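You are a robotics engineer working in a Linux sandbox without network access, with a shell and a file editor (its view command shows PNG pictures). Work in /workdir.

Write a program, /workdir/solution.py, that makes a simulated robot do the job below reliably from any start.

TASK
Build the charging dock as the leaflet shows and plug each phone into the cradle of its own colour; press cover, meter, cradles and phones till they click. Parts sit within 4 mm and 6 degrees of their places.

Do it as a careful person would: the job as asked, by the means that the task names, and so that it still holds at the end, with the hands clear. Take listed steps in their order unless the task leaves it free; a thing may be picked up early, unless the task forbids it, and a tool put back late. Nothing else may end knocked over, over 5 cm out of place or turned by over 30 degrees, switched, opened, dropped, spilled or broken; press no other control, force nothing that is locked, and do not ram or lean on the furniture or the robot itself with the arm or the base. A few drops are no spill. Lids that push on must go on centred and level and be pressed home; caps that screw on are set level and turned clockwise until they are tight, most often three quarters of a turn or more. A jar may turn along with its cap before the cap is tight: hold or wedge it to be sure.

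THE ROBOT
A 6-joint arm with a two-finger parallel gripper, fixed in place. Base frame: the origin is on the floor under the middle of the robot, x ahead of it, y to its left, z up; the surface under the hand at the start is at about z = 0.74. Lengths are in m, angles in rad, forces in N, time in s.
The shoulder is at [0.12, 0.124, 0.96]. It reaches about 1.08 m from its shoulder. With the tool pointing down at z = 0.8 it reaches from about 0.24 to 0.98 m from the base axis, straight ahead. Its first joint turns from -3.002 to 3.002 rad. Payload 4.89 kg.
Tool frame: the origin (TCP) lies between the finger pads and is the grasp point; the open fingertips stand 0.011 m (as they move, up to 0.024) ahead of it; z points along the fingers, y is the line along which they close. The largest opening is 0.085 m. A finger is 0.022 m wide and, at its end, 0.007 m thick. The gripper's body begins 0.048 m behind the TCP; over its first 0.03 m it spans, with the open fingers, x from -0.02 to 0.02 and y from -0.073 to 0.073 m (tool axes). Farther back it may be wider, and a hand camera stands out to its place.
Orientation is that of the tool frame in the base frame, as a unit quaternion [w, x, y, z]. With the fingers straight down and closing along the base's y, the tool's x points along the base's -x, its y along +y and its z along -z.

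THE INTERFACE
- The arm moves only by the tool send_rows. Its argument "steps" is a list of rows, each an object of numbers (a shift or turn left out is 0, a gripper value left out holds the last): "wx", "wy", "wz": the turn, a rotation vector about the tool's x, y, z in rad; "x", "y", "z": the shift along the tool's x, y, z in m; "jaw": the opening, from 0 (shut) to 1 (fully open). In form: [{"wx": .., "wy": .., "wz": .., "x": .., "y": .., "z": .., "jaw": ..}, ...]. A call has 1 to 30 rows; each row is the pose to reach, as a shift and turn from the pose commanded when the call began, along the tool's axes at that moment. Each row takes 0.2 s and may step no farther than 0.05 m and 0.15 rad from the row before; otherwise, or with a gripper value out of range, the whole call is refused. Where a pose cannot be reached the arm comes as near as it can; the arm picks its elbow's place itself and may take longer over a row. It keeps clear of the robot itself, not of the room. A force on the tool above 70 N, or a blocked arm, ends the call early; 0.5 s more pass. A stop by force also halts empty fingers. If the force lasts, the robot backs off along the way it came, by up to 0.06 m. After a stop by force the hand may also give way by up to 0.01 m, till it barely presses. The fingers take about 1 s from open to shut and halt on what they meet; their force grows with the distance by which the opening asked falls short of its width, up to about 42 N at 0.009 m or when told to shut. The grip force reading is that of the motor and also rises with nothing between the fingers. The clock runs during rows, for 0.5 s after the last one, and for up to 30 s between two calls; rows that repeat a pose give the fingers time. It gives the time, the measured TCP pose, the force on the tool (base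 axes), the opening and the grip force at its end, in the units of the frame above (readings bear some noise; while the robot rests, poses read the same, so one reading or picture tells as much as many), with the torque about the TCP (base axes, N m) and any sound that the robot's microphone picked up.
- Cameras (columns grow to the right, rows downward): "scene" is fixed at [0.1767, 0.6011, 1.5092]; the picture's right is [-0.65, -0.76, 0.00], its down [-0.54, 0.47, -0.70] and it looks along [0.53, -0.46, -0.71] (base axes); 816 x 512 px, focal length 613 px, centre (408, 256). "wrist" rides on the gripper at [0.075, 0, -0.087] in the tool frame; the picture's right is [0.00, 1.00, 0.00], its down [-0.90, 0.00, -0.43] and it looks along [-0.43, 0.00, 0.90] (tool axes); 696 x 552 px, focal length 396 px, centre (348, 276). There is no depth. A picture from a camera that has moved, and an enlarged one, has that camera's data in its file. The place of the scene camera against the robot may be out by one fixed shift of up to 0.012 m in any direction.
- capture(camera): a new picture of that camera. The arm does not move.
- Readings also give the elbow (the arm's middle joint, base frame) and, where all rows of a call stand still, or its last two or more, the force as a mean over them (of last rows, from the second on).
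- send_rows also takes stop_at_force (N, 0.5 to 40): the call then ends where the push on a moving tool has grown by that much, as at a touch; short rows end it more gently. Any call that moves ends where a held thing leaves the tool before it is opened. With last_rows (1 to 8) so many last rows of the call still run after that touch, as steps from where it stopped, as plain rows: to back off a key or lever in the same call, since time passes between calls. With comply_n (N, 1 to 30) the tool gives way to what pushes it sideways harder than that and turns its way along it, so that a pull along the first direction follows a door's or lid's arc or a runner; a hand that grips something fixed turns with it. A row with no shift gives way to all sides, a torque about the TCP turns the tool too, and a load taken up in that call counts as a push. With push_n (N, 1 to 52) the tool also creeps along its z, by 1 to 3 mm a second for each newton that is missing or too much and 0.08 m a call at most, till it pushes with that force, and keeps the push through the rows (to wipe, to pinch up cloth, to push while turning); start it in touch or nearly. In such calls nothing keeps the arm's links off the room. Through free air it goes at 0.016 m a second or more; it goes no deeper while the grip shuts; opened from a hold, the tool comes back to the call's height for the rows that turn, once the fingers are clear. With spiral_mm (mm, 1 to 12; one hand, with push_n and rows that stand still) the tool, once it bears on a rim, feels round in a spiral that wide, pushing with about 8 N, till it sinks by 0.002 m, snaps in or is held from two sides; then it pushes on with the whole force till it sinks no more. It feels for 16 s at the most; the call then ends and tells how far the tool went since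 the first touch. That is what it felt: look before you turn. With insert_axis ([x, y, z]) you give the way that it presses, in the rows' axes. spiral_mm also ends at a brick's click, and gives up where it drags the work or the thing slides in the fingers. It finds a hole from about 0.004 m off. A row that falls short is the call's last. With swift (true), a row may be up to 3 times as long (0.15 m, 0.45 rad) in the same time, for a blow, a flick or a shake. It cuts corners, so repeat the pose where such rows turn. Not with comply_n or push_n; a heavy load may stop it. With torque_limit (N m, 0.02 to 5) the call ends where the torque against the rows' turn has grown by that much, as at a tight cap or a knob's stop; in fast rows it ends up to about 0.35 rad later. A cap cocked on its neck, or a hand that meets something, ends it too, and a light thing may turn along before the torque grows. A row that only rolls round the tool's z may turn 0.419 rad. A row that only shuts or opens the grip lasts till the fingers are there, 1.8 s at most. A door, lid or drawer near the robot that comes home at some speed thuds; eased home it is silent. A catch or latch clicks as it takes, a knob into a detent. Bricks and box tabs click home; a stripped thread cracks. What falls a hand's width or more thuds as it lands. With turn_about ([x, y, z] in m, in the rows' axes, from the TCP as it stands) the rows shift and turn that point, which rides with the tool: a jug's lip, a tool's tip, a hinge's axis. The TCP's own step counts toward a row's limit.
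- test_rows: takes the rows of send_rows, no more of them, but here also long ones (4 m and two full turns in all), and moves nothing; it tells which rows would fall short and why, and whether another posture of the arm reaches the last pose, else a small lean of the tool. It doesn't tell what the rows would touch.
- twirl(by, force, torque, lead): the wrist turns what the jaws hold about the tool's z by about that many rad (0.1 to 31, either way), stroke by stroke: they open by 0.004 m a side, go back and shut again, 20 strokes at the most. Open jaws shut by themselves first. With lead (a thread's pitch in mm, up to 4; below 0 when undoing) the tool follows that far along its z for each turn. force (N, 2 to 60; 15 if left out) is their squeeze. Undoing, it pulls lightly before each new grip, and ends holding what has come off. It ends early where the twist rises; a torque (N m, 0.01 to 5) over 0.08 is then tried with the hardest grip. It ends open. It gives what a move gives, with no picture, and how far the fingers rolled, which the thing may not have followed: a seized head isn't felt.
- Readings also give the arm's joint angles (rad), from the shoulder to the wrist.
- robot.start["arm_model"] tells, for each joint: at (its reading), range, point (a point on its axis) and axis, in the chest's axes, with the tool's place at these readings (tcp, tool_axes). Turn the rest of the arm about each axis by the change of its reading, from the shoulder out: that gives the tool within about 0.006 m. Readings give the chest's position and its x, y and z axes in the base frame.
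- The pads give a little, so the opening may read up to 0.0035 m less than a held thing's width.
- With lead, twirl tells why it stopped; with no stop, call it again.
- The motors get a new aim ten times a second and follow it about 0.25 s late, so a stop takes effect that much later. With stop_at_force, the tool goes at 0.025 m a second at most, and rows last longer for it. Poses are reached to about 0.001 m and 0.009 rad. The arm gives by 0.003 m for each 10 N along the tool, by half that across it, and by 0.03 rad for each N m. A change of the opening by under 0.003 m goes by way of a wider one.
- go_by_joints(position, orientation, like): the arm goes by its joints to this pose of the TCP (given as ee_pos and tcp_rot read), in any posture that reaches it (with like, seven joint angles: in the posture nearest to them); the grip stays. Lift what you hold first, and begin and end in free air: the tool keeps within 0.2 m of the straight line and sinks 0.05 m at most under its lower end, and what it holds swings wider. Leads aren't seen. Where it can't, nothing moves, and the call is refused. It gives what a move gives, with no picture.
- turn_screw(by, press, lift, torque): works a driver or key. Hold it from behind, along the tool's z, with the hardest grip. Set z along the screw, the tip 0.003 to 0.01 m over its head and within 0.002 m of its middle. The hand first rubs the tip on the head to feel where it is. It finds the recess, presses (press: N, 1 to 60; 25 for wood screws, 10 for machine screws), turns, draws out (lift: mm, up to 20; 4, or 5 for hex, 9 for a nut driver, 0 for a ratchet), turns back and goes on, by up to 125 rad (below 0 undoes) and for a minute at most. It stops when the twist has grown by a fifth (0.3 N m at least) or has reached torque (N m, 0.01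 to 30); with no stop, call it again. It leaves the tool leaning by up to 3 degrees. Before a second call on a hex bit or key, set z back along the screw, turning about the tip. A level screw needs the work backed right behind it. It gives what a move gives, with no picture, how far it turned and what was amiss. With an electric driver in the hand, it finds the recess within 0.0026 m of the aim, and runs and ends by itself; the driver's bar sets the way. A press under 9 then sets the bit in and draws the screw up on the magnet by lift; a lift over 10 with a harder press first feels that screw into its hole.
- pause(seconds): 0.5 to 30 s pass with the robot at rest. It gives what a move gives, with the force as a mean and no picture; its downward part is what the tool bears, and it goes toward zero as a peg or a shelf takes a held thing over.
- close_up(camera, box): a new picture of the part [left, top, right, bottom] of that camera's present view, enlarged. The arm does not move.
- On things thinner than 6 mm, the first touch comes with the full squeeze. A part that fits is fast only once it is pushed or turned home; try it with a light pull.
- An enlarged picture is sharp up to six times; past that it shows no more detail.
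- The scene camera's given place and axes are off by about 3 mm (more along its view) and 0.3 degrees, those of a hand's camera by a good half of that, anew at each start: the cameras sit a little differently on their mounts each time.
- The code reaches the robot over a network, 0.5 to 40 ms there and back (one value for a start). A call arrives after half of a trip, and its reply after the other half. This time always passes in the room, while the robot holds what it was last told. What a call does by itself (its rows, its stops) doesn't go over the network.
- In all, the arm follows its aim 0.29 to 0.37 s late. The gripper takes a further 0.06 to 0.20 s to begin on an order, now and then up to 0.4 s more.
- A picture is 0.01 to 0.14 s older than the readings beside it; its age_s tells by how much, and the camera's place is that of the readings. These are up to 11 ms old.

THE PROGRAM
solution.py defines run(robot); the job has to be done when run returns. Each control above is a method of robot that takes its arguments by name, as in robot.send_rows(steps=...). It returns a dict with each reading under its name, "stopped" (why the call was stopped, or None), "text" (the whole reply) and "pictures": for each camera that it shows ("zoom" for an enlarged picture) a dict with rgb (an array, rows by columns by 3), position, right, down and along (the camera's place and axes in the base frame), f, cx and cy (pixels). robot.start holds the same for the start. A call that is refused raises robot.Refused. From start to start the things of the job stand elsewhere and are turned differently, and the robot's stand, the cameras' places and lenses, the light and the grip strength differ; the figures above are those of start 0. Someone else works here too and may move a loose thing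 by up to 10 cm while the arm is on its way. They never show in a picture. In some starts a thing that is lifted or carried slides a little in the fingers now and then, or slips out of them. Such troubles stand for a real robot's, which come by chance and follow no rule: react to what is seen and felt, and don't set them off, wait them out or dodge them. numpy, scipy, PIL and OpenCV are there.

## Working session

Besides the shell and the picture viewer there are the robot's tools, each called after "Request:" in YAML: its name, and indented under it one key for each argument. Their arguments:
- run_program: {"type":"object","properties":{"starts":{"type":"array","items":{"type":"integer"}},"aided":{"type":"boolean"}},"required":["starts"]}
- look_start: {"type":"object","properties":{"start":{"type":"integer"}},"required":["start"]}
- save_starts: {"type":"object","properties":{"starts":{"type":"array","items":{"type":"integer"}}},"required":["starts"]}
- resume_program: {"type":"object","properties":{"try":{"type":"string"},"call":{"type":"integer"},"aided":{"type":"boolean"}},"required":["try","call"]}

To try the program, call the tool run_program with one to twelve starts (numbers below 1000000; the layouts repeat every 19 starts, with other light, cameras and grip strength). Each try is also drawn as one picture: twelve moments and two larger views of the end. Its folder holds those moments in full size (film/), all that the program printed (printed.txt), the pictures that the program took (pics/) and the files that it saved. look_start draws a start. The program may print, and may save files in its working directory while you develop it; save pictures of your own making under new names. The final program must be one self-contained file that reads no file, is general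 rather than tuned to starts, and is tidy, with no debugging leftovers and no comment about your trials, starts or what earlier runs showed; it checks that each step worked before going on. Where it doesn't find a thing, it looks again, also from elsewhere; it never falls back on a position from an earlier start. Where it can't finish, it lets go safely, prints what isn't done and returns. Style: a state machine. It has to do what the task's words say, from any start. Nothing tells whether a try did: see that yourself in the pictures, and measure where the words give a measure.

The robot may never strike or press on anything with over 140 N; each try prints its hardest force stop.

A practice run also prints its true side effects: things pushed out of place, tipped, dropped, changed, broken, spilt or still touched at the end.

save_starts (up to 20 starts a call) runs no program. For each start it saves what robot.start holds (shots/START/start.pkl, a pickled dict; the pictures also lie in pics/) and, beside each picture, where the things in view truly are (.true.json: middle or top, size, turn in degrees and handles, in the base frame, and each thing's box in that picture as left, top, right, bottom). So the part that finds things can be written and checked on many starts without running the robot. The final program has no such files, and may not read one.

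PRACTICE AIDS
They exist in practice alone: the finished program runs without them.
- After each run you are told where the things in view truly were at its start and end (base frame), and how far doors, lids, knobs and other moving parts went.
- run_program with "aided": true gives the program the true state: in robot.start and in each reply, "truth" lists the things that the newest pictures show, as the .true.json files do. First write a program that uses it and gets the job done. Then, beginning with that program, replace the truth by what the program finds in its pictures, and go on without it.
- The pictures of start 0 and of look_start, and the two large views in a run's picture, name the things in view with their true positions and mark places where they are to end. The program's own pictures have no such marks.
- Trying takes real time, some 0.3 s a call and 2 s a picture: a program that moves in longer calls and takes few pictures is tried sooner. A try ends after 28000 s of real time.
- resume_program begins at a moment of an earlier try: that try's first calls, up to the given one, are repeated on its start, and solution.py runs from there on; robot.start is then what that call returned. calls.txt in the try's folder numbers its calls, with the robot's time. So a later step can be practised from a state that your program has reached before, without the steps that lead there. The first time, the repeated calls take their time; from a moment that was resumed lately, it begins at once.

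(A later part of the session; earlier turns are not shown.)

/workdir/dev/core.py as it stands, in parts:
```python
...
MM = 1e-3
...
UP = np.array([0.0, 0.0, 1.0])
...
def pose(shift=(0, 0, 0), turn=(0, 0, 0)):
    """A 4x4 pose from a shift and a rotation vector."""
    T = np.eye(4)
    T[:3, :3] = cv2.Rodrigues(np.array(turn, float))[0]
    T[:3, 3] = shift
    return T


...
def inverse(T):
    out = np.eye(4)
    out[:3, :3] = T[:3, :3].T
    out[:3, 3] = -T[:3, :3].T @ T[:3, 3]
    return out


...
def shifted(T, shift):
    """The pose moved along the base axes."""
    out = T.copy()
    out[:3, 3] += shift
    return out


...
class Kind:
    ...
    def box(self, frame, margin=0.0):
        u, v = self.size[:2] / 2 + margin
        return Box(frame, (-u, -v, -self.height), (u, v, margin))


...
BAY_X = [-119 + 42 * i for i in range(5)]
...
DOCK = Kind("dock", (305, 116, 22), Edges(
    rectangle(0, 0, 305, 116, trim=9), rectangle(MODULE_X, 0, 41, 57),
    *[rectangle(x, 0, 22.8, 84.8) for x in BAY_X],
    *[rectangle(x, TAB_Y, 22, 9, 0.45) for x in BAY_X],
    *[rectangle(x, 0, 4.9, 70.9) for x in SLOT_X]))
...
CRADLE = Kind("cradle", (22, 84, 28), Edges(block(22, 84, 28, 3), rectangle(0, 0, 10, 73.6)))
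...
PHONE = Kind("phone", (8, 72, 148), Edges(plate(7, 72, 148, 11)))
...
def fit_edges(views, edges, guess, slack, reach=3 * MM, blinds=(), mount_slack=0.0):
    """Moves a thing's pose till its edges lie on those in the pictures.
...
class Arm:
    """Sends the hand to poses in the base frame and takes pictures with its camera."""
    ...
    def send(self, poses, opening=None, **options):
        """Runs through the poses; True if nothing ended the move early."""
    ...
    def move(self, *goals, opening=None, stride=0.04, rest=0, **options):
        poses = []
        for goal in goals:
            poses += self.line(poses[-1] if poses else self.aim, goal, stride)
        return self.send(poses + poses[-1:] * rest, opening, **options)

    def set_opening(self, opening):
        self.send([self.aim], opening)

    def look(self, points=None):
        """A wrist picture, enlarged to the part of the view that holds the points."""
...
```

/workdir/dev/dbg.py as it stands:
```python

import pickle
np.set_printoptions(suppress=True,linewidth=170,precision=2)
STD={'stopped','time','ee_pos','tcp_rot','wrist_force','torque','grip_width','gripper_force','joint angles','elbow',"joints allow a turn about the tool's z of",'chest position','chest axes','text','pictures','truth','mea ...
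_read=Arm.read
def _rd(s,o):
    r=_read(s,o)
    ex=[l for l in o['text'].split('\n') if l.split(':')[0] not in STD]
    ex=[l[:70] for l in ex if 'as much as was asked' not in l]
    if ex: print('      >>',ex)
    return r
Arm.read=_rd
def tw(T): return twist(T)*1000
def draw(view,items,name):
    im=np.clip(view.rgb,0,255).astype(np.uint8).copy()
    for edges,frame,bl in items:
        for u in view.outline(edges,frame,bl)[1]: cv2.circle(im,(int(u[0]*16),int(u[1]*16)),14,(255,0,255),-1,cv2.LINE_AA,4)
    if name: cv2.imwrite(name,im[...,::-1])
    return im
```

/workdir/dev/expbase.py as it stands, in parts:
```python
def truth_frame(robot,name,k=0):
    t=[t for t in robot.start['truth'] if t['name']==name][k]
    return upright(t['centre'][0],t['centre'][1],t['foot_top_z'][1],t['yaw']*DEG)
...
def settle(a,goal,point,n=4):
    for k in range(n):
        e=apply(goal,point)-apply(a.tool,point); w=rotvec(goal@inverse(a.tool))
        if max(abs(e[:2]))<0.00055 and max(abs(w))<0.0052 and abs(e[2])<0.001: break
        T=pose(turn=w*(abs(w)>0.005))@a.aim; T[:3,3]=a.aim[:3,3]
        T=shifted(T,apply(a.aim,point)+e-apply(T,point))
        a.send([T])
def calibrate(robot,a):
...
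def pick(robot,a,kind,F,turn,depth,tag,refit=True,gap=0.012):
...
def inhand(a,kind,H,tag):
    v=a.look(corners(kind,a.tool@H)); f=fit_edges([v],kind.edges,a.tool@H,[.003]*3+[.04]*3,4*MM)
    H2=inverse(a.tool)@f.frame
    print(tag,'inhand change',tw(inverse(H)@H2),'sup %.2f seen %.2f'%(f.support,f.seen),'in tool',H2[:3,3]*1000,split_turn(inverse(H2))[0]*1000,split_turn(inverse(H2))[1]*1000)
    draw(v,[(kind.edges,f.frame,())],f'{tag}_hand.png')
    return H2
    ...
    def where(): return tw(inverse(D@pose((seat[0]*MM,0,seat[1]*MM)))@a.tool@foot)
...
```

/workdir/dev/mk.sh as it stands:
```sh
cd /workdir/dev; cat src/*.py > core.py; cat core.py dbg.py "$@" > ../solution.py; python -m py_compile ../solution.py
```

View /workdir/runs/011_start5/film.png

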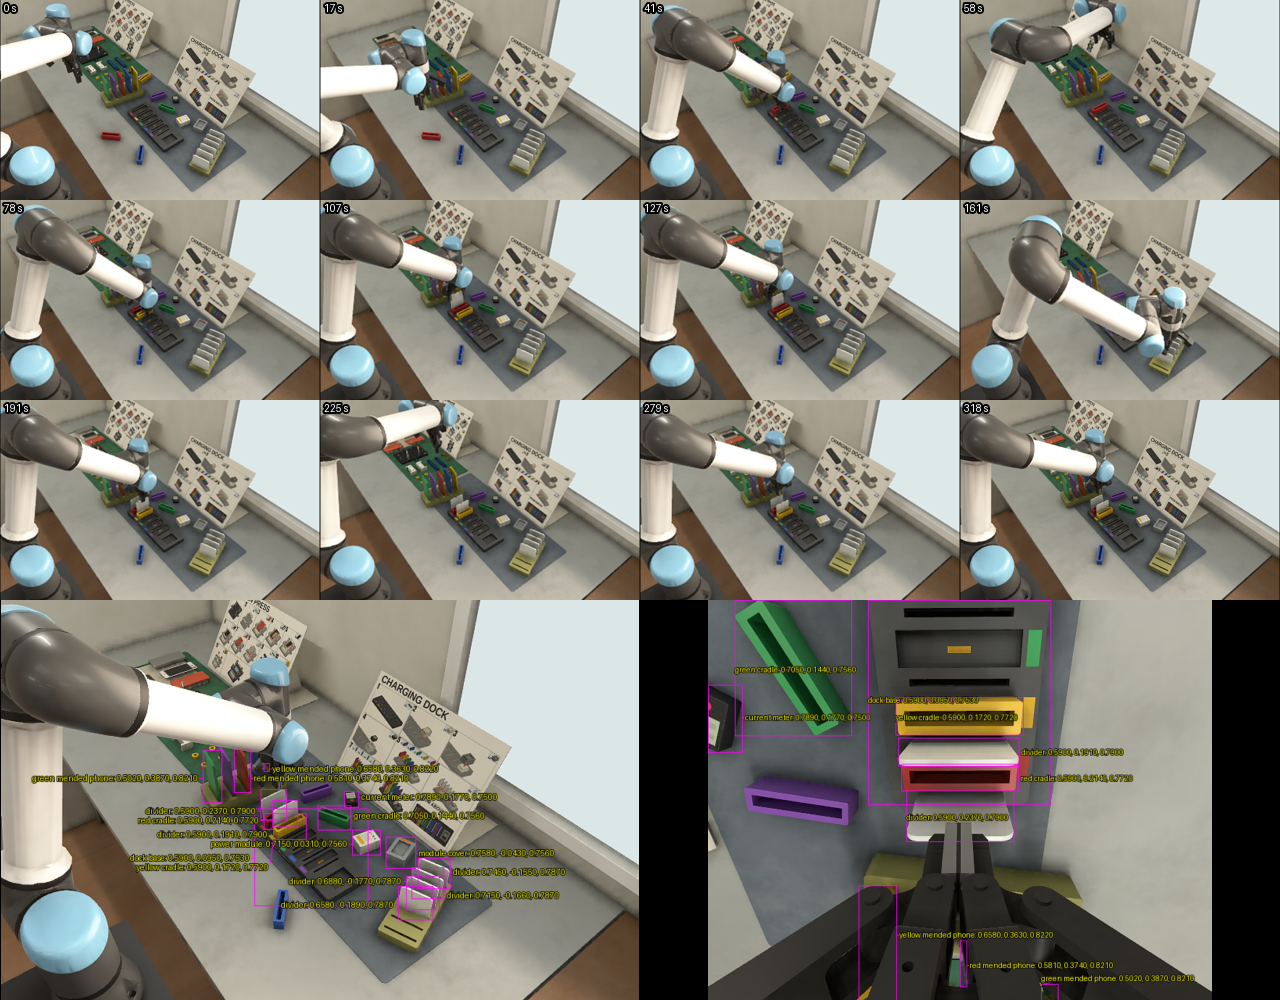

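```bash
cd /workdir/runs && head -c 2500 011_start5/printed.txt; echo; sed -n 150,215p 010_start5/calls.txt | cut -c1-220; ls 011_start5
```

```text
['stopped', 'text', 'time', 'ee_pos', 'tcp_rot', 'wrist_force', 'torque', 'grip_width', 'gripper_force', 'joint angles', 'elbow', 'chest position', 'chest axes', '1.86 times; it has an f, cx and cy of its own', 'pictures', 'arm_model']
3 [590.  212.7 901.8] [-0.3, 0.3, 0.0] [0.01, 0.01, 0.03] []
3 [589.4 213.1 898.1] [0.3, -0.6, 0.4] [-0.01, -0.01, -0.01] []
3 [589.5 213.2 895. ] [0.6, 0.2, -0.1] [0.0, 0.02, -0.03] []
1 [589.5 213.2 895. ] [-0.4, 0.1, 0.8] [-0.01, 0.0, -0.02] []
1 [590.2 212.3 892.8] [0.0, -0.2, -0.4] [0.03, 0.05, -0.02] []
1 [589.5 213.1 891.8] [0.3, -0.3, -0.4] [-0.01, 0.02, -0.01] []
1 [590.2 212.6 890.9] [-0.6, 0.2, 0.2] [0.02, 0.0, 0.0] []
1 [589.5 212.9 890. ] [-1.0, -0.7, -0.2] [0.01, 0.01, 0.0] []
1 [589.5 212.9 890. ] [0.3, 0.4, -0.1] [0.02, -0.02, -0.04] []
1 [589.6 212.9 889.2] [-0.4, 0.0, 0.1] [0.01, -0.01, 0.0] []
1 [589.6 212.9 888.1] [0.6, -0.2, -0.3] [0.02, -0.01, 0.01] []
1 [589.5 212.8 886.3] [-1.0, 0.0, 0.4] [-0.01, 0.01, 0.02] []
1 [588.9 213.6 885.6] [-0.2, -0.7, -0.3] [0.02, 0.01, 0.01] []
1 [589.6 212.6 884.2] [0.1, 0.6, -0.1] [0.01, -0.01, -0.01] []
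1 [589.6 212.8 883.3] [0.6, -0.2, -0.4] [0.0, -0.01, 0.01] []
1 [589.8 213.  882.5] [-0.2, -0.4, 0.2] [0.0, 0.02, -0.01] []
1 [588.8 213.6 881.2] [-0.6, 0.4, -0.7] [-0.01, 0.03, 0.0] []
-1 [589.5 212.8 882.2] [0.3, 0.8, 1.2] [-0.02, 0.01, 0.04] []
-1 [589.8 212.8 883.4] [-0.4, -0.1, -0.3] [0.03, 0.02, -0.04] []
-1 [589.6 212.8 884.3] [0.4, 0.4, -0.1] [-0.01, -0.01, 0.03] []
-1 [589.8 212.9 885.3] [-0.4, -0.8, 0.2] [-0.01, 0.03, 0.01] []
-1 [588.9 211.9 886.5] [0.2, 0.8, 0.5] [-0.01, 0.03, 0.02] []
-1 [588.8 211.9 887.7] [-0.4, -0.7, 0.0] [0.03, -0.04, 0.01] []
-1 [588.8 211.9 887.7] [0.3, -0.3, 0.6] [-0.01, 0.0, 0.01] []
-1 [589.5 212.6 888.6] [-0.2, -0.3, -0.2] [-0.01, -0.02, -0.01] []
-1 [589.5 212.8 890.1] [0.0, -0.6, -0.8] [0.02, 0.02, 0.03] []
-1 [590.4 212.2 891.3] [0.1, 1.7, -0.3] [-0.03, 0.01, -0.02] []
-1 [590.3 212.2 892.3] [0.3, -0.6, 0.1] [-0.02, 0.01, 0.0] []
-1 [590.5 212.1 893.1] [0.1, 0.3, 0.6] [-0.01, 0.05, -0.02] []
-1 [590.4 212.1 894.2] [0.7, 0.0, -0.1] [-0.01, 0.0, 0.03] []
-1 [589.8 211.4 895.3] [-0.4, 0.4, 0.0] [-0.05, -0.04, 0.02] []
-1 [589.8 211.3 896.3] [0.6, -0.2, 0.0] [-0.03, 0.02, 0.01] []
-1 [590.3 212.3 896.4] [0.3, 0.4, -1.0] [0.01, 0.0, 0.0] []
-1 [590.6 212.2 898.2] [-0.2, 0.4, -1.2] [-0.02, 0.0, -0.01] []
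-1 [590.5 212.1 899.2] [-0.4, 0.1, -0.6] [0.03, -0.04, 0.03] []
-1 [589.3 212.9 900.1] [0.7, 0.4, -0.4] [0.03, -0.02, 0.03] []
-1 [5
150 199.9 s send_rows
151 201.0 s send_rows
152 202.1 s send_rows
153 203.2 s send_rows
154 204.1 s send_rows
155 205.4 s send_rows
156 206.7 s send_rows
157 208.0 s send_rows
158 209.1 s send_rows
159 210.2 s send_rows
160 212.5 s send_rows
161 213.6 s send_rows
162 215.7 s send_rows
163 216.6 s send_rows
164 217.5 s send_rows
165 218.4 s send_rows
166 220.6 s send_rows
167 221.7 s send_rows
168 223.2 s send_rows
169 224.5 s send_rows
170 229.2 s send_rows
171 229.2 s close_up
172 229.3 s capture
173 230.3 s send_rows
174 231.2 s send_rows
175 233.4 s send_rows
176 234.3 s send_rows
177 235.2 s send_rows
178 237.5 s send_rows
179 238.4 s send_rows
180 239.3 s send_rows
181 240.2 s send_rows
182 241.1 s send_rows
183 242.0 s send_rows
184 242.9 s send_rows
185 245.2 s send_rows
186 246.1 s send_rows
187 247.0 s send_rows
188 247.9 s send_rows
189 250.2 s send_rows
190 251.1 s send_rows
191 252.0 s send_rows
192 252.9 s send_rows
193 255.2 s send_rows
194 255.2 s close_up
195 258.3 s send_rows
196 259.4 s send_rows
197 260.5 s send_rows
198 261.6 s send_rows
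199 262.6 s send_rows
200 263.8 s send_rows
201 264.9 s send_rows
202 265.9 s send_rows
203 267.1 s send_rows
204 268.1 s send_rows
205 269.2 s send_rows
206 270.3 s send_rows
207 271.4 s send_rows
208 272.3 s send_rows
209 273.6 s send_rows
210 274.9 s send_rows
211 276.2 s send_rows
212 277.5 s send_rows
213 278.6 s send_rows
214 284.7 s send_rows
215 286.5 s send_rows
calls.txt
film
film.png
pics
printed.txt
solution.py
```

```bash
cd /workdir/runs && grep -n "ph[WT]" 010_start5/printed.txt | cut -c1-200 | head -80; grep -n ">>" 010_start5/printed.txt | tail; ls 010_start5 010_start5/film
```

```text
75:phW grip 0.072 38.9 [-0.2   0.03  0.1 ]
76:phW inhand change [-2.11  0.32 -2.83  0.81 -2.94  2.6 ] sup 0.84 seen 0.61 in tool [-2.31  0.2  -9.77] 3137.922267373211 [1.34 1.1  0.  ]
77:phW dock [ 0.33  0.26 -0.22 -0.17 -0.33  0.28] 0.848202645778656 0.4505208333333333
78:phW (2, 0) [ 2.15  0.25  2.52  1.17  1.63 -1.6 ] -> [ 3.65  0.46 -1.98  1.17  1.63 -1.6 ] [-0.3 -0.3  0.3]
79:phW (1.2, 0) [ 0.75  0.36  2.23  1.17  1.63 -1.6 ] -> [ 0.44 -0.53 -4.17  1.17  1.63 -1.6 ] [-0.   0.6 -1.4]
80:phW (0, 3) [-0.24  2.36  3.03  1.17  1.63 -1.6 ] -> [ 0.25  1.96 -2.77  1.17  1.63 -1.6 ] [ 0.6 -0.4 -1.3]
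81:phW (0, 1.5) [-0.45  1.26  2.73  1.17  1.63 -1.6 ] -> [-0.66  1.77 -5.47  1.17  1.63 -1.6 ] [-0.4 -1.1 -1.5]
82:phW (0, 0) [ 0.35 -0.24  3.53  1.17  1.63 -1.6 ] -> [-0.36 -0.73 -4.37  1.17  1.63 -1.6 ] [-0.4  0.1 -1.7]
83:phWb inhand change [ 1.63 -0.6   1.5   7.43 26.99 -2.16] sup 0.70 seen 0.59 in tool [ -0.68   0.79 -11.28] 3140.0962759469485 [ -6.06 -25.9   -0.  ]
85:phW down [ -0.88  -0.51 -20.57   1.17   1.63  -1.6 ] [-1.6  -0.79 -1.7 ] 258.3
86:phW   press [ -1.09  -0.82 -20.98] [0.81 1.   2.6 ]
87:phW   press [ -1.27  -0.51 -21.86] [-0.19  0.8   3.5 ]
88:phW   press [ -1.17  -0.71 -21.87] [-0.5 -0.4  4.2]
89:phW   press [ -1.17  -0.42 -21.86] [-0.19 -0.31 10.5 ]
90:phW   press [ -1.27  -0.81 -21.86] [-0.29  0.09 10.2 ]
91:phW   press [ -0.98  -0.71 -21.87] [ 1.01 -1.72 13.1 ]
92:phW   press [ -1.08  -0.51 -21.87] [ 0.51 -2.22 13.8 ]
93:phW   press [ -1.27  -0.32 -21.96] [-0.08  0.88 16.1 ]
94:phW   press [ -1.27  -0.32 -21.96] [-0.28 -0.02 16.1 ]
95:phW   press [ -1.18  -0.51 -21.97] [ 0.82 -1.82 19.8 ]
96:phW   press [ -1.37  -0.51 -21.96] [-0.37 -0.92 22.8 ]
97:phW   press [ -1.58  -0.31 -21.87] [-0.17 -1.22 23.2 ]
98:phW relax [ -1.37  -0.51 -21.76   1.18   4.46  -1.59] [-0.4 -0.1  7.4]
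99:phW   pull [ -1.37  -0.51 -21.76] [-0.28  0.32  7.63]
100:phW   pull [ -1.47  -0.41 -21.76] [-0.3   0.56  3.16]
101:phW   pull [ -1.88  -0.81 -21.87] [0.69 1.44 0.4 ]
102:phT grip 0.0086 40.0 [-0.01  0.09  0.04]
103:phT inhand change [-0.26  0.57  1.62  3.65  5.83 -3.48] sup 0.94 seen 0.50 in tool [-1.04  0.45 -2.22] 1572.7944806527034 [-9.74 -0.66 -0.  ]
104:phT dock [-0.35 -0.26  0.09  0.03  0.15  0.26] 0.8927323818206787 0.9583333333333334
105:phT (2, 0) [ 2.28  0.07  2.5  -5.2  -0.18 -2.68] -> [ 1.41 -0.63 -4.69 -3.2   7.82 -2.72] [-2.6   0.21 -1.  ]
106:phT (1.2, 0) [ 1.37  0.34  3.71  2.8  -4.18 -2.67] -> [ 0.97 -0.05 -3.49  2.8  -2.18 -2.68] [-1.2  -0.09 -2.1 ]
107:phT (0, 3) [-0.    3.08  3.61 -5.2   1.83 -0.69] -> [ 0.29  2.7  -4.39 -9.2   1.83 -0.69] [-0.3 -1.  -0.5]
108:phT (0, 1.5) [ 0.09  1.27  3.41 -3.2   1.83 -0.69] -> [-0.31  1.58 -4.19 -3.2   1.83 -0.69] [ 0.   1.1 -1.6]
109:phT (0, 0) [ 0.09  0.47  3.11 -3.2   1.83 -0.69] -> [-0.02 -1.12 -3.29 -3.2   1.83 -0.69] [-0.1 -0.5 -1.1]
110:phTb inhand change [ -0.05  -0.02   0.66 -14.59   0.77   1.86] sup 0.98 seen 0.50 in tool [-1.01  0.5  -2.88] 1570.924131356561 [ 4.85 -1.42  0.  ]
112:phT down [  0.38   0.56 -17.28   2.8    5.82  -0.71] [-0.2  1.5 -2.2] 334.5
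113:phT   press [  0.28   0.47 -17.49] [-0.6  0.4 -0.7]
114:phT   press [  0.39   0.36 -17.58] [-1.6  0.2  2.1]
115:phT   press [  0.38   0.07 -17.69] [-0.69  0.3   4.4 ]
116:phT   press [  0.38   0.27 -17.69] [-0.5 -0.9  4.3]
117:phT   press [  0.38   0.37 -17.69] [-0.39 -1.21  7.4 ]
118:phT   press [  0.29   0.26 -17.68] [-1.59 -0.31  8.8 ]
119:phT   press [  0.47   0.17 -17.69] [-0.19  0.29 12.  ]
120:phT   press [  0.28   0.36 -17.78] [-2.08  0.49 13.3 ]
121:phT   press [  0.28   0.66 -17.78] [-0.48 -1.52 16.8 ]
122:phT   press [  0.28   0.76 -17.78] [-0.68 -2.62 19.  ]
123:phT   press [  0.27   0.56 -17.78] [-1.08 -0.72 20.9 ]
124:phT   press [  0.27   0.56 -17.78] [-0.17 -0.32 22.5 ]
125:phT relax [  0.38   0.45 -17.88   4.8    5.82  -0.71] [1.7 0.6 4.5]
126:phT   pull [  0.39   0.75 -17.88] [-1.36  1.77  2.79]
127:phT   pull [  0.58   0.75 -17.88] [-1.25  0.71  2.83]
128:phT   pull [  0.49   0.46 -17.78] [-1.29  1.49 -2.39]
12:      >> ['the tool went since the first touch: [-0.0004, -0.0004, -0.0008]', 'heard: snap', 'stopped in row 2: it sank and bears again, or is held from two sides; ']
31:      >> ['heard: snap']
84:      >> ['heard: snap, pop']
111:      >> ['heard: snap, pop']
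010_start5:
calls.txt
divT_dock.png
divT_hand.png
divTb_hand.png
divW_dock.png
divW_hand.png
divWb_hand.png
film
film.png
phT_dock.png
phT_hand.png
phTb_hand.png
phW_dock.png
phW_hand.png
phWb_hand.png
pics
printed.txt
redcradle_dock.png
redcradle_hand.png
redcradle_pre.png
redcradleb_hand.png
solution.py
yellowcradle_dock.png
yellowcradle_hand.png
yellowcradle_pre.png
yellowcradleb_hand.png

010_start5/film:
00_0s.png
01_23s.png
02_40s.png
03_62s.png
04_83s.png
05_112s.png
06_133s.png
07_170s.png
08_201s.png
09_250s.png
10_294s.png
11_355s.png
```

View /workdir/runs/010_start5/film.png

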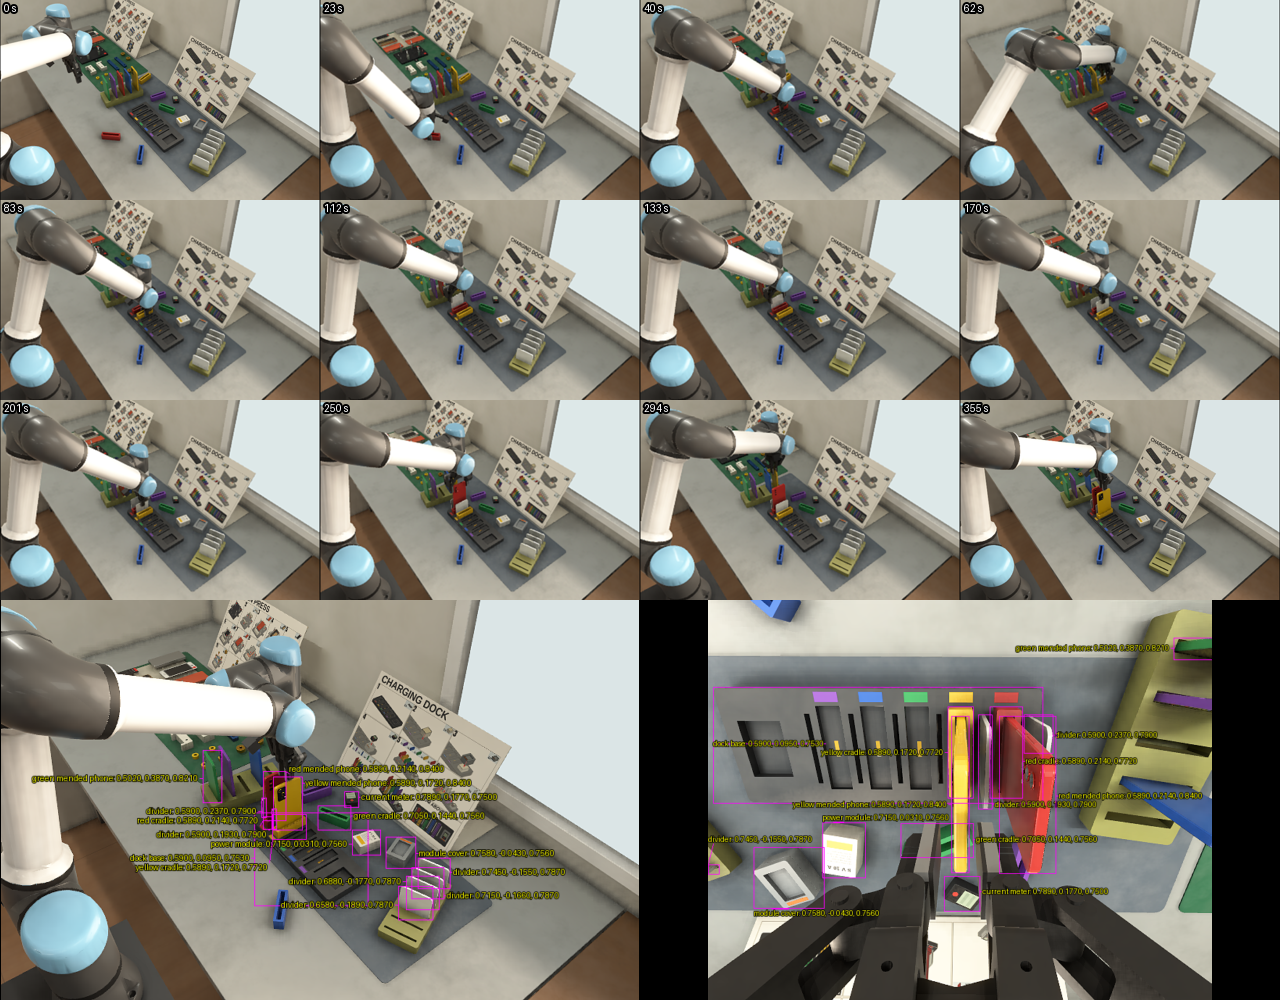

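```bash
cd /workdir/dev && cat > exp3.py <<'EOF'
def over(robot,a,kind,H,D,seat,tag):
    foot=H@pose((0,0,-kind.height))
    def tool_for(up,dx=0,dy=0): return D@pose((seat[0]*MM+dx,dy,seat[1]*MM+up))@inverse(foot)
    hi=tool_for(0.015); top=max(0.93+kind.height,hi[2,3]+0.05)
    a.move(shifted(a.aim,[0,0,top-a.aim[2,3]]),shifted(hi,[0,0,top-hi[2,3]]),hi,rest=1)
    H=inhand(a,kind,H,tag); foot=H@pose((0,0,-kind.height))
    v=a.look(); f=fit_edges([v],DOCK.edges,D,[.003,.003,.001,.003,.003,.02],3*MM,[kind.box(a.tool@H,.002)])
    D=f.frame
    G=tool_for(0.003); a.move(G); settle(a,G,foot[:3,3])
    return D,(lambda: tw(inverse(D@pose((seat[0]*MM,0,seat[1]*MM)))@a.tool@foot))
def probe(a,D,where,tag,fast,press=15,pull=8):
    def st(dz,w):
        a.send([shifted(a.aim,UP*dz*MM)]*2); print(tag,w,where()[:3],a.force@D[:3,:3],np.array(a.reply['torque']))
    a.move(shifted(a.aim,-UP*fast*MM),stride=0.002,stop_at_force=5)
    for rep in range(2):
        for k in range(20):
            st(-1,'push')
            if a.force[2]>press: break
        z=None
        for k in range(22):
            st(1,'pull')
            if a.force[2]<-pull or (z is not None and where()[2]>z+5): break
            if z is None and a.force[2]<0: z=where()[2]
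    for k in range(20):
        st(-1,'push')
        if a.force[2]>press: break
    a.move(shifted(a.aim,UP*(a.force[2]*0.0003+0.001)))
    a.set_opening(min(.085,a.opening+0.008)); a.move(shifted(a.aim,UP*0.04))
def run(robot):
    a=Arm(robot); D=calibrate(robot,a)
    H=pick(robot,a,CRADLE,truth_frame(robot,'red cradle'),math.pi/2,0.016,'cradle')
    D,w=over(robot,a,CRADLE,H,D,(BAY_X[0],0),'cradle'); probe(a,D,w,'cradle',3)
    H=pick(robot,a,PHONE,truth_frame(robot,'red mended phone'),math.pi/2,0.025,'phT',False)
    a.move(shifted(a.aim,UP*0.12))
    D,w=over(robot,a,PHONE,H,D,(BAY_X[0],22),'phT'); probe(a,D,w,'phT',14)
EOF
sh mk.sh expbase.py exp3.py
```

```text
(no output)
```

Request:
run_program:
  starts: [5]
  aided: true

```text
start 5: the program ran to its end; ended at 208 s after 174 calls; force stops 0; side effects: none; picture: runs/012_start5/film.png
truly, at the start (base frame, m): dock base middle [0.59, 0.095, 0.753], turned -90.0 degrees; power module middle [0.715, 0.031, 0.756], turned -101.0 degrees; divider middle [0.596, -0.213, 0.787], turned 22.0 degrees; divider middle [0.628, -0.201, 0.787], turned 22.0 degrees; divider middle [0.658, -0.189, 0.787], turned 22.0 degrees; divider middle [0.688, -0.177, 0.787], turned 22.0 degrees; divider middle [0.715, -0.166, 0.787], turned 22.0 degrees; divider middle [0.745, -0.155, 0.787], turned 22.0 degrees; module cover middle [0.758, -0.043, 0.756], turned 111.0 degrees; current meter middle [0.789, 0.177, 0.75], turned -30.0 degrees; red cradle middle [0.392, 0.157, 0.754], turned 47.0 degrees; red mended phone middle [0.581, 0.375, 0.821], turned 171.0 degrees; yellow cradle middle [0.758, 0.417, 0.756], turned -76.0 degrees; yellow mended phone middle [0.66, 0.363, 0.822], turned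 171.0 degrees; green cradle middle [0.705, 0.144, 0.756], turned 24.0 degrees; green mended phone middle [0.502, 0.387, 0.821], turned 171.0 degrees
truly, at the end (base frame, m): dock base middle [0.589, 0.095, 0.753], turned -90.0 degrees; power module middle [0.715, 0.031, 0.756], turned -101.0 degrees; divider middle [0.596, -0.213, 0.787], turned 22.0 degrees; divider middle [0.628, -0.201, 0.787], turned 22.0 degrees; divider middle [0.658, -0.189, 0.787], turned 22.0 degrees; divider middle [0.688, -0.177, 0.787], turned 22.0 degrees; divider middle [0.715, -0.166, 0.787], turned 22.0 degrees; divider middle [0.745, -0.155, 0.787], turned 22.0 degrees; module cover middle [0.758, -0.043, 0.756], turned 111.0 degrees; current meter middle [0.789, 0.177, 0.75], turned -30.0 degrees; red cradle middle [0.589, 0.214, 0.772], turned -90.0 degrees; red mended phone middle [0.589, 0.214, 0.84], turned -89.0 degrees; yellow cradle middle [0.758, 0.417, 0.756], turned -76.0 degrees; yellow mended phone middle [0.66, 0.363, 0.822], turned 171.0 degrees; green cradle middle [0.705, 0.144, 0.756], turned 24.0 degrees; green mended phone middle [0.502, 0.387, 0.821], turned 171.0 degrees
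T push [  1.12  -0.45 -15.08] [-0.21 -1.4   5.2 ] [ 0.07  0.08 -0.03]
phT push [  0.73  -0.55 -15.17] [-1.01 -1.5   4.4 ] [ 0.08  0.03 -0.02]
phT push [  0.73  -0.65 -15.27] [-1.71 -1.79  7.  ] [ 0.11  0.05 -0.06]
phT push [  0.83  -0.75 -15.37] [-0.32 -3.7  10.5 ] [ 0.08  0.09 -0.02]
phT push [  0.73  -0.93 -15.37] [-0.33 -5.21 12.5 ] [0.   0.23 0.02]
phT push [  0.44  -1.14 -18.87] [-0.42 -3.7   6.  ] [0.09 0.2  0.08]
phT push [  0.43  -1.04 -18.87] [-1.01 -1.4   9.3 ] [0.08 0.19 0.07]
phT push [  0.53  -1.04 -18.98] [-0.41 -1.7   9.7 ] [0.03 0.19 0.03]
phT push [  0.53  -0.84 -18.97] [-0.33 -4.51 13.5 ] [0.07 0.27 0.08]
phT push [  0.53  -0.94 -18.98] [-0.32 -3.41 15.1 ] [0.02 0.26 0.06]
phT pull [  0.43  -0.93 -19.38] [-1.42 -2.2  11.8 ] [0.01 0.23 0.02]
phT pull [  0.43  -0.74 -19.37] [-1.03 -4.3  10.7 ] [0.09 0.21 0.04]
phT pull [  0.34  -0.74 -19.27] [-1.42 -3.1   8.  ] [ 0.09  0.17 -0.01]
phT pull [  0.43  -0.94 -19.37] [-0.51 -1.7   8.  ] [0.02 0.17 0.07]
phT pull [  0.53  -0.94 -19.38] [-1.31 -1.4   4.9 ] [0.05 0.13 0.03]
phT pull [  0.53  -1.04 -19.28] [-1.51 -0.89  2.4 ] [0.01 0.06 0.06]
phT pull [  0.34  -0.93 -19.17] [-1.01 -1.29  0.6 ] [0.13 0.13 0.05]
phT pull [  0.53  -0.83 -18.87] [-1.8  -0.79 -1.8 ] [0.13 0.18 0.06]
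phT pull [  0.33  -0.84 -17.17] [-0.2 -0.4 -2. ] [0.1  0.09 0.01]
phT pull [  0.52  -1.04 -16.88] [ 0.39 -1.2  -1.9 ] [0.06 0.08 0.  ]
phT pull [  0.24  -0.93 -15.67] [ 0.1  0.1 -2.9] [0.16 0.22 0.05]
phT pull [  1.32   0.15 -14.58] [ 0.5 -0.7 -2.1] [-0.03 -0.01 -0.02]
phT pull [  1.22   0.15 -12.98] [-0.2  0.1 -1.7] [ 0.02 -0.01  0.01]
phT push [  1.32   0.35 -14.48] [-0.1 -0.1 -1.4] [-0.01 -0.04  0.  ]
phT push [  1.32   0.25 -14.68] [-0.6 -0.6 -1. ] [-0.02  0.    0.04]
phT push [  1.03   0.05 -14.88] [ 0.59 -1.21  3.  ] [ 0.01 -0.03  0.01]
phT push [  0.72  -0.25 -15.28] [-0.51 -1.7   5.5 ] [-0.01  0.01  0.04]
phT push [  0.52  -0.45 -15.48] [-0.71 -2.2   7.2 ] [0.01 0.04 0.02]
phT push [  0.23  -0.55 -15.57] [ 0.37 -4.11  9.  ] [ 0.07  0.1  -0.01]
phT push [  0.32  -0.55 -15.58] [-1.03 -3.9  11.4 ] [0.01 0.07 0.  ]
phT push [  0.43  -0.34 -19.17] [-1.01 -1.8   4.2 ] [0.07 0.04 0.  ]
phT push [  0.34  -0.14 -19.17] [-1.92 -3.49  7.5 ] [0.05 0.11 0.03]
phT push [  0.44  -0.34 -19.17] [-0.72 -3.7   9.4 ] [0.09 0.16 0.05]
phT push [  0.44  -0.34 -19.17] [-0.53 -5.01 12.5 ] [0.11 0.12 0.04]
phT push [  0.43  -0.24 -19.17] [-0.82 -3.4  14.2 ] [0.03 0.13 0.06]
phT push [  0.53  -0.14 -19.17] [-1.23 -5.   17.4 ] [0.09 0.23 0.07]
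```

```bash
cd /workdir/runs && cut -c1-130 012_start5/printed.txt
```

```text
calib [ 0.79  1.41 -2.55 -0.13 -0.03 -0.83] 0.9903353452682495 0.9796875 [  590.03    94.8    764.18    -0.35    -0.13 -1571.51]
    [ 0.07 -0.12  0.09 -0.66  0.24 -0.32]
    [-0.06  0.04  0.08 -0.23 -0.54 -0.18]
    [ 0.01 -0.04 -0.01  0.19  0.17  0.02]
    [ 0.01 -0.06 -0.07  1.67  0.78 -0.09]
    [-0.02  0.11 -0.12  1.45  0.28 -0.02]
cradle fit [-0.25  0.24 -0.3  -2.62 -2.65 -2.77] 0.9900990128517151 0.6917808219178082
cradle grip 0.0218 40.3 [ 0.08 -0.28  0.16]
cradle inhand change [-0.07  0.01  0.62  3.97  8.5   4.06] sup 0.97 seen 0.65 in tool [0.07 0.05 6.58] 1570.8886095083212 [ 3.1  -
cradle push [-1.18 -1.1  -1.1 ] [ 0.3 -0.1 -1.2] [-0.01 -0.02  0.02]
cradle push [-1.08 -0.87 -1.5 ] [0.1 0.6 1.7] [0.   0.02 0.02]
cradle push [-0.98 -0.8  -1.5 ] [-0.1  4.4  5.1] [ 0.02  0.01 -0.02]
cradle push [-0.48 -0.5  -1.8 ] [0.3 3.6 3.5] [0.04 0.07 0.02]
cradle push [-0.48 -0.47 -1.9 ] [-0.6  4.2  6.2] [ 0.03  0.18 -0.04]
      >> ['heard: snap']
cradle push [ 0.05  0.17 -6.2 ] [0.7 3.3 1.8] [ 0.07 -0.01  0.05]
cradle push [ 0.05  0.17 -6.2 ] [1.5 3.1 2.6] [ 0.12 -0.03  0.07]
cradle push [ 0.05  0.17 -6.2 ] [1.9 1.6 5.1] [ 0.07 -0.02  0.05]
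cradle push [ 0.05  0.17 -6.3 ] [-1.6  0.5 10.8] [0.05 0.05 0.01]
cradle push [ 0.05  0.04 -6.3 ] [ 0.6 -1.9 13.9] [0.02 0.06 0.03]
cradle push [ 0.05  0.1  -6.3 ] [ 2.2  0.4 12.9] [0.06 0.07 0.06]
cradle push [ 0.05  0.1  -6.3 ] [ 2.2 -1.1 15.5] [0.06 0.12 0.03]
cradle pull [ 0.05  0.1  -6.3 ] [ 3.1 -0.6 15.4] [0.06 0.11 0.06]
cradle pull [ 0.05  0.   -6.3 ] [-0.4  2.2  9.6] [0.08 0.02 0.03]
cradle pull [ 0.05  0.1  -6.3 ] [ 2.2  0.7 11. ] [0.08 0.06 0.06]
cradle pull [ 0.12  0.   -6.3 ] [1.8 1.6 8.1] [0.01 0.01 0.05]
cradle pull [ 0.12  0.   -6.3 ] [2.1 1.1 5.8] [0.07 0.   0.05]
cradle pull [ 0.02  0.   -6.3 ] [3.4 5.1 0.1] [0.08 0.   0.05]
cradle pull [ 0.05  0.   -6.3 ] [-1.3  5.  -0.3] [ 0.05 -0.02  0.03]
cradle pull [ 0.02  0.   -6.3 ] [ 1.8  4.6 -3.7] [ 0.07 -0.1   0.09]
      >> ['heard: pop']
cradle pull [-0.38 -0.7  -3.  ] [ 1.3  0.9 -0.2] [-0.05  0.02  0.05]
cradle pull [-0.58 -0.7  -2.1 ] [-1.1 -0.3 -0.5] [-0.05  0.01  0.  ]
cradle pull [-0.22 -0.87 -1.3 ] [-0.1  0.6 -0.7] [ 0.01  0.01 -0.02]
cradle pull [-1.45 -0.8  -0.5 ] [-0.2  0.2  0. ] [-0.01  0.01 -0.01]
cradle push [-0.95 -0.3  -1.5 ] [-0.1 -0.2  0.1] [-0.01 -0.01  0.03]
cradle push [-0.31 -0.9  -2.3 ] [ 0.7 -0.8 -0.5] [0.03 0.02 0.01]
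cradle push [-0.31 -0.9  -2.2 ] [-0.2 -0.3 -0.4] [-0.01  0.02  0.03]
cradle push [-0.11 -0.8  -3.7 ] [-0.2 -0.1 -1.4] [ 0.04 -0.01  0.04]
cradle push [ 0.22 -0.83 -4.2 ] [-2.1  2.4  1. ] [ 0.02 -0.07  0.05]
cradle push [-0.18 -0.7  -5.1 ] [-0.6  0.7  0.9] [ 0.03 -0.05  0.09]
cradle push [-0.28 -0.7  -5.2 ] [-0.4 -0.4  3. ] [0.03 0.02 0.01]
      >> ['heard: snap']
cradle push [-0.08 -1.2  -6.1 ] [-0.6 -1.3  4.8] [ 0.01 -0.02  0.08]
cradle push [-0.08 -1.2  -6.1 ] [ 0.2 -0.8  8.5] [0.02 0.05 0.02]
cradle push [-0.08 -1.2  -6.1 ] [ 0.6 -1.9 10.8] [0.04 0.04 0.04]
cradle push [-0.08 -1.2  -6.1 ] [ 0.7 -1.5 10.3] [0.04 0.03 0.08]
cradle push [-0.05 -1.13 -6.1 ] [-1.5 -2.1 15.4] [-0.01  0.09  0.02]
cradle pull [-0.08 -1.2  -6.1 ] [-0.1 -1.9 12.7] [0.03 0.06 0.03]
cradle pull [-0.08 -1.2  -6.1 ] [ 0.6 -2.4  9.7] [0.05 0.02 0.04]
cradle pull [-0.08 -1.2  -6.1 ] [ 0.3 -0.9  8.7] [0.05 0.02 0.04]
cradle pull [-0.08 -1.2  -6.1 ] [-0.1 -0.2  5.7] [ 0.03 -0.02  0.02]
cradle pull [-0.08 -1.2  -6.1 ] [ 0.3 -0.5  3.6] [ 0.07 -0.02  0.05]
cradle pull [-0.08 -1.2  -6.1 ] [ 0.8 -0.8  0.3] [ 0.05 -0.03  0.05]
cradle pull [-0.08 -1.2  -6.1 ] [ 0.1  0.5 -2.7] [ 0.07 -0.03  0.09]
cradle pull [-0.08 -1.2  -6.1 ] [-0.7  0.2 -5.8] [ 0.07 -0.03  0.01]
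cradle pull [-0.05 -1.4  -6.1 ] [-2.3  1.6 -9.3] [ 0.03 -0.04  0.11]
cradle push [ 0.02 -1.4  -6.1 ] [-0.1 -0.5 -5.3] [ 0.03 -0.01  0.09]
cradle push [-0.05 -1.33 -6.1 ] [-1.8  0.7 -4.8] [ 0.06 -0.01  0.05]
cradle push [-0.05 -1.33 -6.1 ] [-1.8  1.7 -3.9] [ 0.07 -0.02  0.09]
cradle push [-0.05 -1.33 -6.1 ] [-2.2  1.  -2.5] [ 0.08 -0.01  0.03]
cradle push [ 0.02 -1.4  -6.1 ] [-0.3 -2.7  4.9] [0.05 0.03 0.06]
cradle push [ 0.02 -1.4  -6.1 ] [ 0.9 -2.3  6.1] [0.04 0.05 0.04]
cradle push [ 0.02 -1.4  -6.1 ] [ 1.5 -1.6  8.6] [0.04 0.1  0.11]
cradle push [ 0.02 -1.4  -6.1 ] [-0.4 -4.9 13.3] [0.03 0.14 0.05]
cradle push [ 0.02 -1.4  -6.1 ] [ 0.8 -3.9 14.4] [0.04 0.14 0.11]
cradle push [ 0.02 -1.4  -6.1 ] [ 1.2 -5.8 18.4] [0.05 0.17 0.06]
phT grip 0.0083 39.7 [-0.06 -0.34  0.2 ]
phT inhand change [-0.2  -0.92  0.05 -6.26  6.67 -8.25] sup 0.92 seen 0.50 in tool [ 0.24  0.41 -0.35] 1578.8993377782515 [ 2.98 -
phT push [  0.03  -1.53 -13.07] [-0.71 -1.4  -1.5 ] [ 0.12  0.13 -0.04]
phT push [  0.12  -1.34 -14.58] [-1.1  -0.69 -0.7 ] [ 0.05  0.11 -0.01]
phT push [ -0.06  -1.43 -14.97] [-0.31 -1.7  -1.  ] [ 0.15  0.19 -0.05]
phT push [  0.03  -1.73 -16.57] [-0.61 -1.3  -1.7 ] [ 0.08  0.16 -0.01]
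phT push [  0.04  -1.53 -16.97] [-0.91 -1.89 -0.5 ] [ 0.14  0.22 -0.02]
phT push [  0.03  -1.33 -17.97] [-1.01 -1.19  0.3 ] [ 0.1   0.17 -0.01]
phT push [  0.04  -1.33 -18.17] [-2.11 -2.39  3.1 ] [ 0.16  0.26 -0.04]
      >> ['heard: snap']
phT push [  0.03  -2.02 -18.97] [-2.12 -3.09  2.6 ] [ 0.11  0.26 -0.04]
phT push [  0.03  -2.32 -18.97] [-1.92 -3.99  5.5 ] [ 0.09  0.28 -0.02]
      >> ['heard: pop']
phT push [  0.74  -1.63 -19.17] [-0.83 -4.3   7.1 ] [0.15 0.32 0.07]
phT push [  0.55  -1.63 -19.16] [-1.82 -3.7   9.2 ] [0.18 0.35 0.11]
phT push [  0.43  -1.82 -19.17] [-1.13 -4.3  12.8 ] [0.07 0.39 0.05]
phT push [  0.44  -1.43 -19.07] [-1.23 -4.1  13.7 ] [0.13 0.4  0.04]
phT push [  0.44  -1.43 -19.07] [-2.03 -4.8  14.6 ] [0.1  0.38 0.04]
phT push [  0.64  -1.43 -19.07] [-0.84 -5.71 16.3 ] [0.15 0.41 0.08]
phT pull [  0.74  -1.43 -19.07] [-1.83 -5.1  14.7 ] [0.14 0.39 0.06]
phT pull [  0.45  -1.43 -19.06] [-1.73 -4.9  12.9 ] [0.2  0.31 0.04]
phT pull [  0.55  -1.43 -19.06] [-2.13 -4.09 10.3 ] [0.2  0.34 0.07]
phT pull [  0.65  -1.13 -19.07] [-2.02 -3.79  8.3 ] [0.14 0.31 0.01]
phT pull [  0.84  -1.34 -19.17] [-1.82 -2.79  4.9 ] [0.17 0.27 0.03]
phT pull [  0.84  -1.54 -19.17] [-0.91 -1.2   3.8 ] [0.18 0.19 0.04]
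phT pull [  0.94  -1.44 -19.17] [-1.82 -3.29  0.4 ] [0.21 0.23 0.08]
phT pull [  1.15  -1.43 -18.96] [-1.71 -1.69 -2.2 ] [0.23 0.27 0.06]
phT pull [  0.94  -1.24 -18.87] [-0.2 -0.4 -2.8] [0.15 0.17 0.07]
phT pull [  0.83  -1.14 -17.37] [-0.51 -1.   -1.5 ] [0.11 0.13 0.05]
phT pull [  0.83  -1.44 -16.27] [-0.3 -0.4 -2.4] [0.09 0.1  0.06]
phT pull [  0.92  -1.54 -15.98] [-0.7   0.21 -2.5 ] [0.06 0.08 0.01]
phT pull [  1.72  -0.15 -14.58] [-0.6  0.6 -1.5] [ 0.03 -0.03 -0.01]
phT pull [  1.12   0.35 -13.68] [-0.6  0.6 -2.2] [-0.02  0.02 -0.01]
phT push [  1.22   0.06 -14.08] [-0.2 -0.5 -1.9] [0.   0.02 0.  ]
phT push [  1.32  -0.04 -14.58] [-1.   -0.09 -0.4 ] [-0.01  0.03  0.01]
phT push [  1.22  -0.25 -14.98] [-0.5 -0.7  2.9] [ 0.06  0.02 -0.04]
phT push [  1.12  -0.45 -15.08] [-0.21 -1.4   5.2 ] [ 0.07  0.08 -0.03]
phT push [  0.73  -0.55 -15.17] [-1.01 -1.5   4.4 ] [ 0.08  0.03 -0.02]
phT push [  0.73  -0.65 -15.27] [-1.71 -1.79  7.  ] [ 0.11  0.05 -0.06]
phT push [  0.83  -0.75 -15.37] [-0.32 -3.7  10.5 ] [ 0.08  0.09 -0.02]
phT push [  0.73  -0.93 -15.37] [-0.33 -5.21 12.5 ] [0.   0.23 0.02]
phT push [  0.44  -1.14 -18.87] [-0.42 -3.7   6.  ] [0.09 0.2  0.08]
phT push [  0.43  -1.04 -18.87] [-1.01 -1.4   9.3 ] [0.08 0.19 0.07]
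phT push [  0.53  -1.04 -18.98] [-0.41 -1.7   9.7 ] [0.03 0.19 0.03]
phT push [  0.53  -0.84 -18.97] [-0.33 -4.51 13.5 ] [0.07 0.27 0.08]
phT push [  0.53  -0.94 -18.98] [-0.32 -3.41 15.1 ] [0.02 0.26 0.06]
phT pull [  0.43  -0.93 -19.38] [-1.42 -2.2  11.8 ] [0.01 0.23 0.02]
phT pull [  0.43  -0.74 -19.37] [-1.03 -4.3  10.7 ] [0.09 0.21 0.04]
phT pull [  0.34  -0.74 -19.27] [-1.42 -3.1   8.  ] [ 0.09  0.17 -0.01]
phT pull [  0.43  -0.94 -19.37] [-0.51 -1.7   8.  ] [0.02 0.17 0.07]
phT pull [  0.53  -0.94 -19.38] [-1.31 -1.4   4.9 ] [0.05 0.13 0.03]
phT pull [  0.53  -1.04 -19.28] [-1.51 -0.89  2.4 ] [0.01 0.06 0.06]
phT pull [  0.34  -0.93 -19.17] [-1.01 -1.29  0.6 ] [0.13 0.13 0.05]
phT pull [  0.53  -0.83 -18.87] [-1.8  -0.79 -1.8 ] [0.13 0.18 0.06]
phT pull [  0.33  -0.84 -17.17] [-0.2 -0.4 -2. ] [0.1  0.09 0.01]
phT pull [  0.52  -1.04 -16.88] [ 0.39 -1.2  -1.9 ] [0.06 0.08 0.  ]
phT pull [  0.24  -0.93 -15.67] [ 0.1  0.1 -2.9] [0.16 0.22 0.05]
phT pull [  1.32   0.15 -14.58] [ 0.5 -0.7 -2.1] [-0.03 -0.01 -0.02]
phT pull [  1.22   0.15 -12.98] [-0.2  0.1 -1.7] [ 0.02 -0.01  0.01]
phT push [  1.32   0.35 -14.48] [-0.1 -0.1 -1.4] [-0.01 -0.04  0.  ]
phT push [  1.32   0.25 -14.68] [-0.6 -0.6 -1. ] [-0.02  0.    0.04]
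phT push [  1.03   0.05 -14.88] [ 0.59 -1.21  3.  ] [ 0.01 -0.03  0.01]
phT push [  0.72  -0.25 -15.28] [-0.51 -1.7   5.5 ] [-0.01  0.01  0.04]
phT push [  0.52  -0.45 -15.48] [-0.71 -2.2   7.2 ] [0.01 0.04 0.02]
phT push [  0.23  -0.55 -15.57] [ 0.37 -4.11  9.  ] [ 0.07  0.1  -0.01]
phT push [  0.32  -0.55 -15.58] [-1.03 -3.9  11.4 ] [0.01 0.07 0.  ]
phT push [  0.43  -0.34 -19.17] [-1.01 -1.8   4.2 ] [0.07 0.04 0.  ]
phT push [  0.34  -0.14 -19.17] [-1.92 -3.49  7.5 ] [0.05 0.11 0.03]
phT push [  0.44  -0.34 -19.17] [-0.72 -3.7   9.4 ] [0.09 0.16 0.05]
phT push [  0.44  -0.34 -19.17] [-0.53 -5.01 12.5 ] [0.11 0.12 0.04]
phT push [  0.43  -0.24 -19.17] [-0.82 -3.4  14.2 ] [0.03 0.13 0.06]
phT push [  0.53  -0.14 -19.17] [-1.23 -5.   17.4 ] [0.09 0.23 0.07]
```

```bash
cd /workdir/runs && ls 012_start5/film 012_start5/pics; awk 'NR>=118' 012_start5/calls.txt | tr '\n' ';' | cut -c1-1500
```

```text
012_start5/film:
00_0s.png
01_17s.png
02_34s.png
03_51s.png
04_68s.png
05_84s.png
06_95s.png
07_114s.png
08_134s.png
09_158s.png
10_185s.png
11_208s.png

012_start5/pics:
000_scene.json
000_scene.png
000_wrist.json
000_wrist.png
002_zoom.json
002_zoom.png
005_zoom.json
005_zoom.png
007_zoom.json
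007_zoom.png
010_zoom.json
010_zoom.png
012_zoom.json
012_zoom.png
016_zoom.json
016_zoom.png
028_zoom.json
028_zoom.png
029_wrist.json
029_wrist.png
120_zoom.json
120_zoom.png
121_wrist.json
121_wrist.png
118 145.6 s send_rows;119 146.7 s send_rows;120 147.8 s send_rows;121 148.9 s send_rows;122 150.0 s send_rows;123 151.1 s send_rows;124 152.2 s send_rows;125 153.3 s send_rows;126 154.4 s send_rows;127 155.5 s send_rows;128 156.6 s send_rows;129 157.7 s send_rows;130 158.8 s send_rows;131 159.9 s send_rows;132 161.0 s send_rows;133 162.1 s send_rows;134 163.2 s send_rows;135 164.3 s send_rows;136 165.4 s send_rows;137 166.5 s send_rows;138 167.6 s send_rows;139 168.7 s send_rows;140 169.8 s send_rows;141 170.8 s send_rows;142 171.9 s send_rows;143 173.1 s send_rows;144 174.1 s send_rows;145 175.2 s send_rows;146 176.3 s send_rows;147 177.4 s send_rows;148 178.5 s send_rows;149 179.6 s send_rows;150 180.7 s send_rows;151 181.8 s send_rows;152 182.9 s send_rows;153 184.2 s send_rows;154 185.3 s send_rows;155 186.4 s send_rows;156 187.5 s send_rows;157 188.6 s send_rows;158 189.7 s send_rows;159 190.8 s send_rows;160 191.9 s send_rows;161 193.0 s send_rows;162 194.1 s send_rows;163 195.2 s send_rows;164 196.2 s send_rows;165 197.3 s send_rows;166 198.4 s send_rows;167 199.6 s send_rows;168 200.7 s send_rows;169 201.7 s send_rows;170 202.8 s send_rows;171 203.9 s send_rows;172 204.8 s send_rows;173 207.0 s send_rows;174 208.1 s send_rows;
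```

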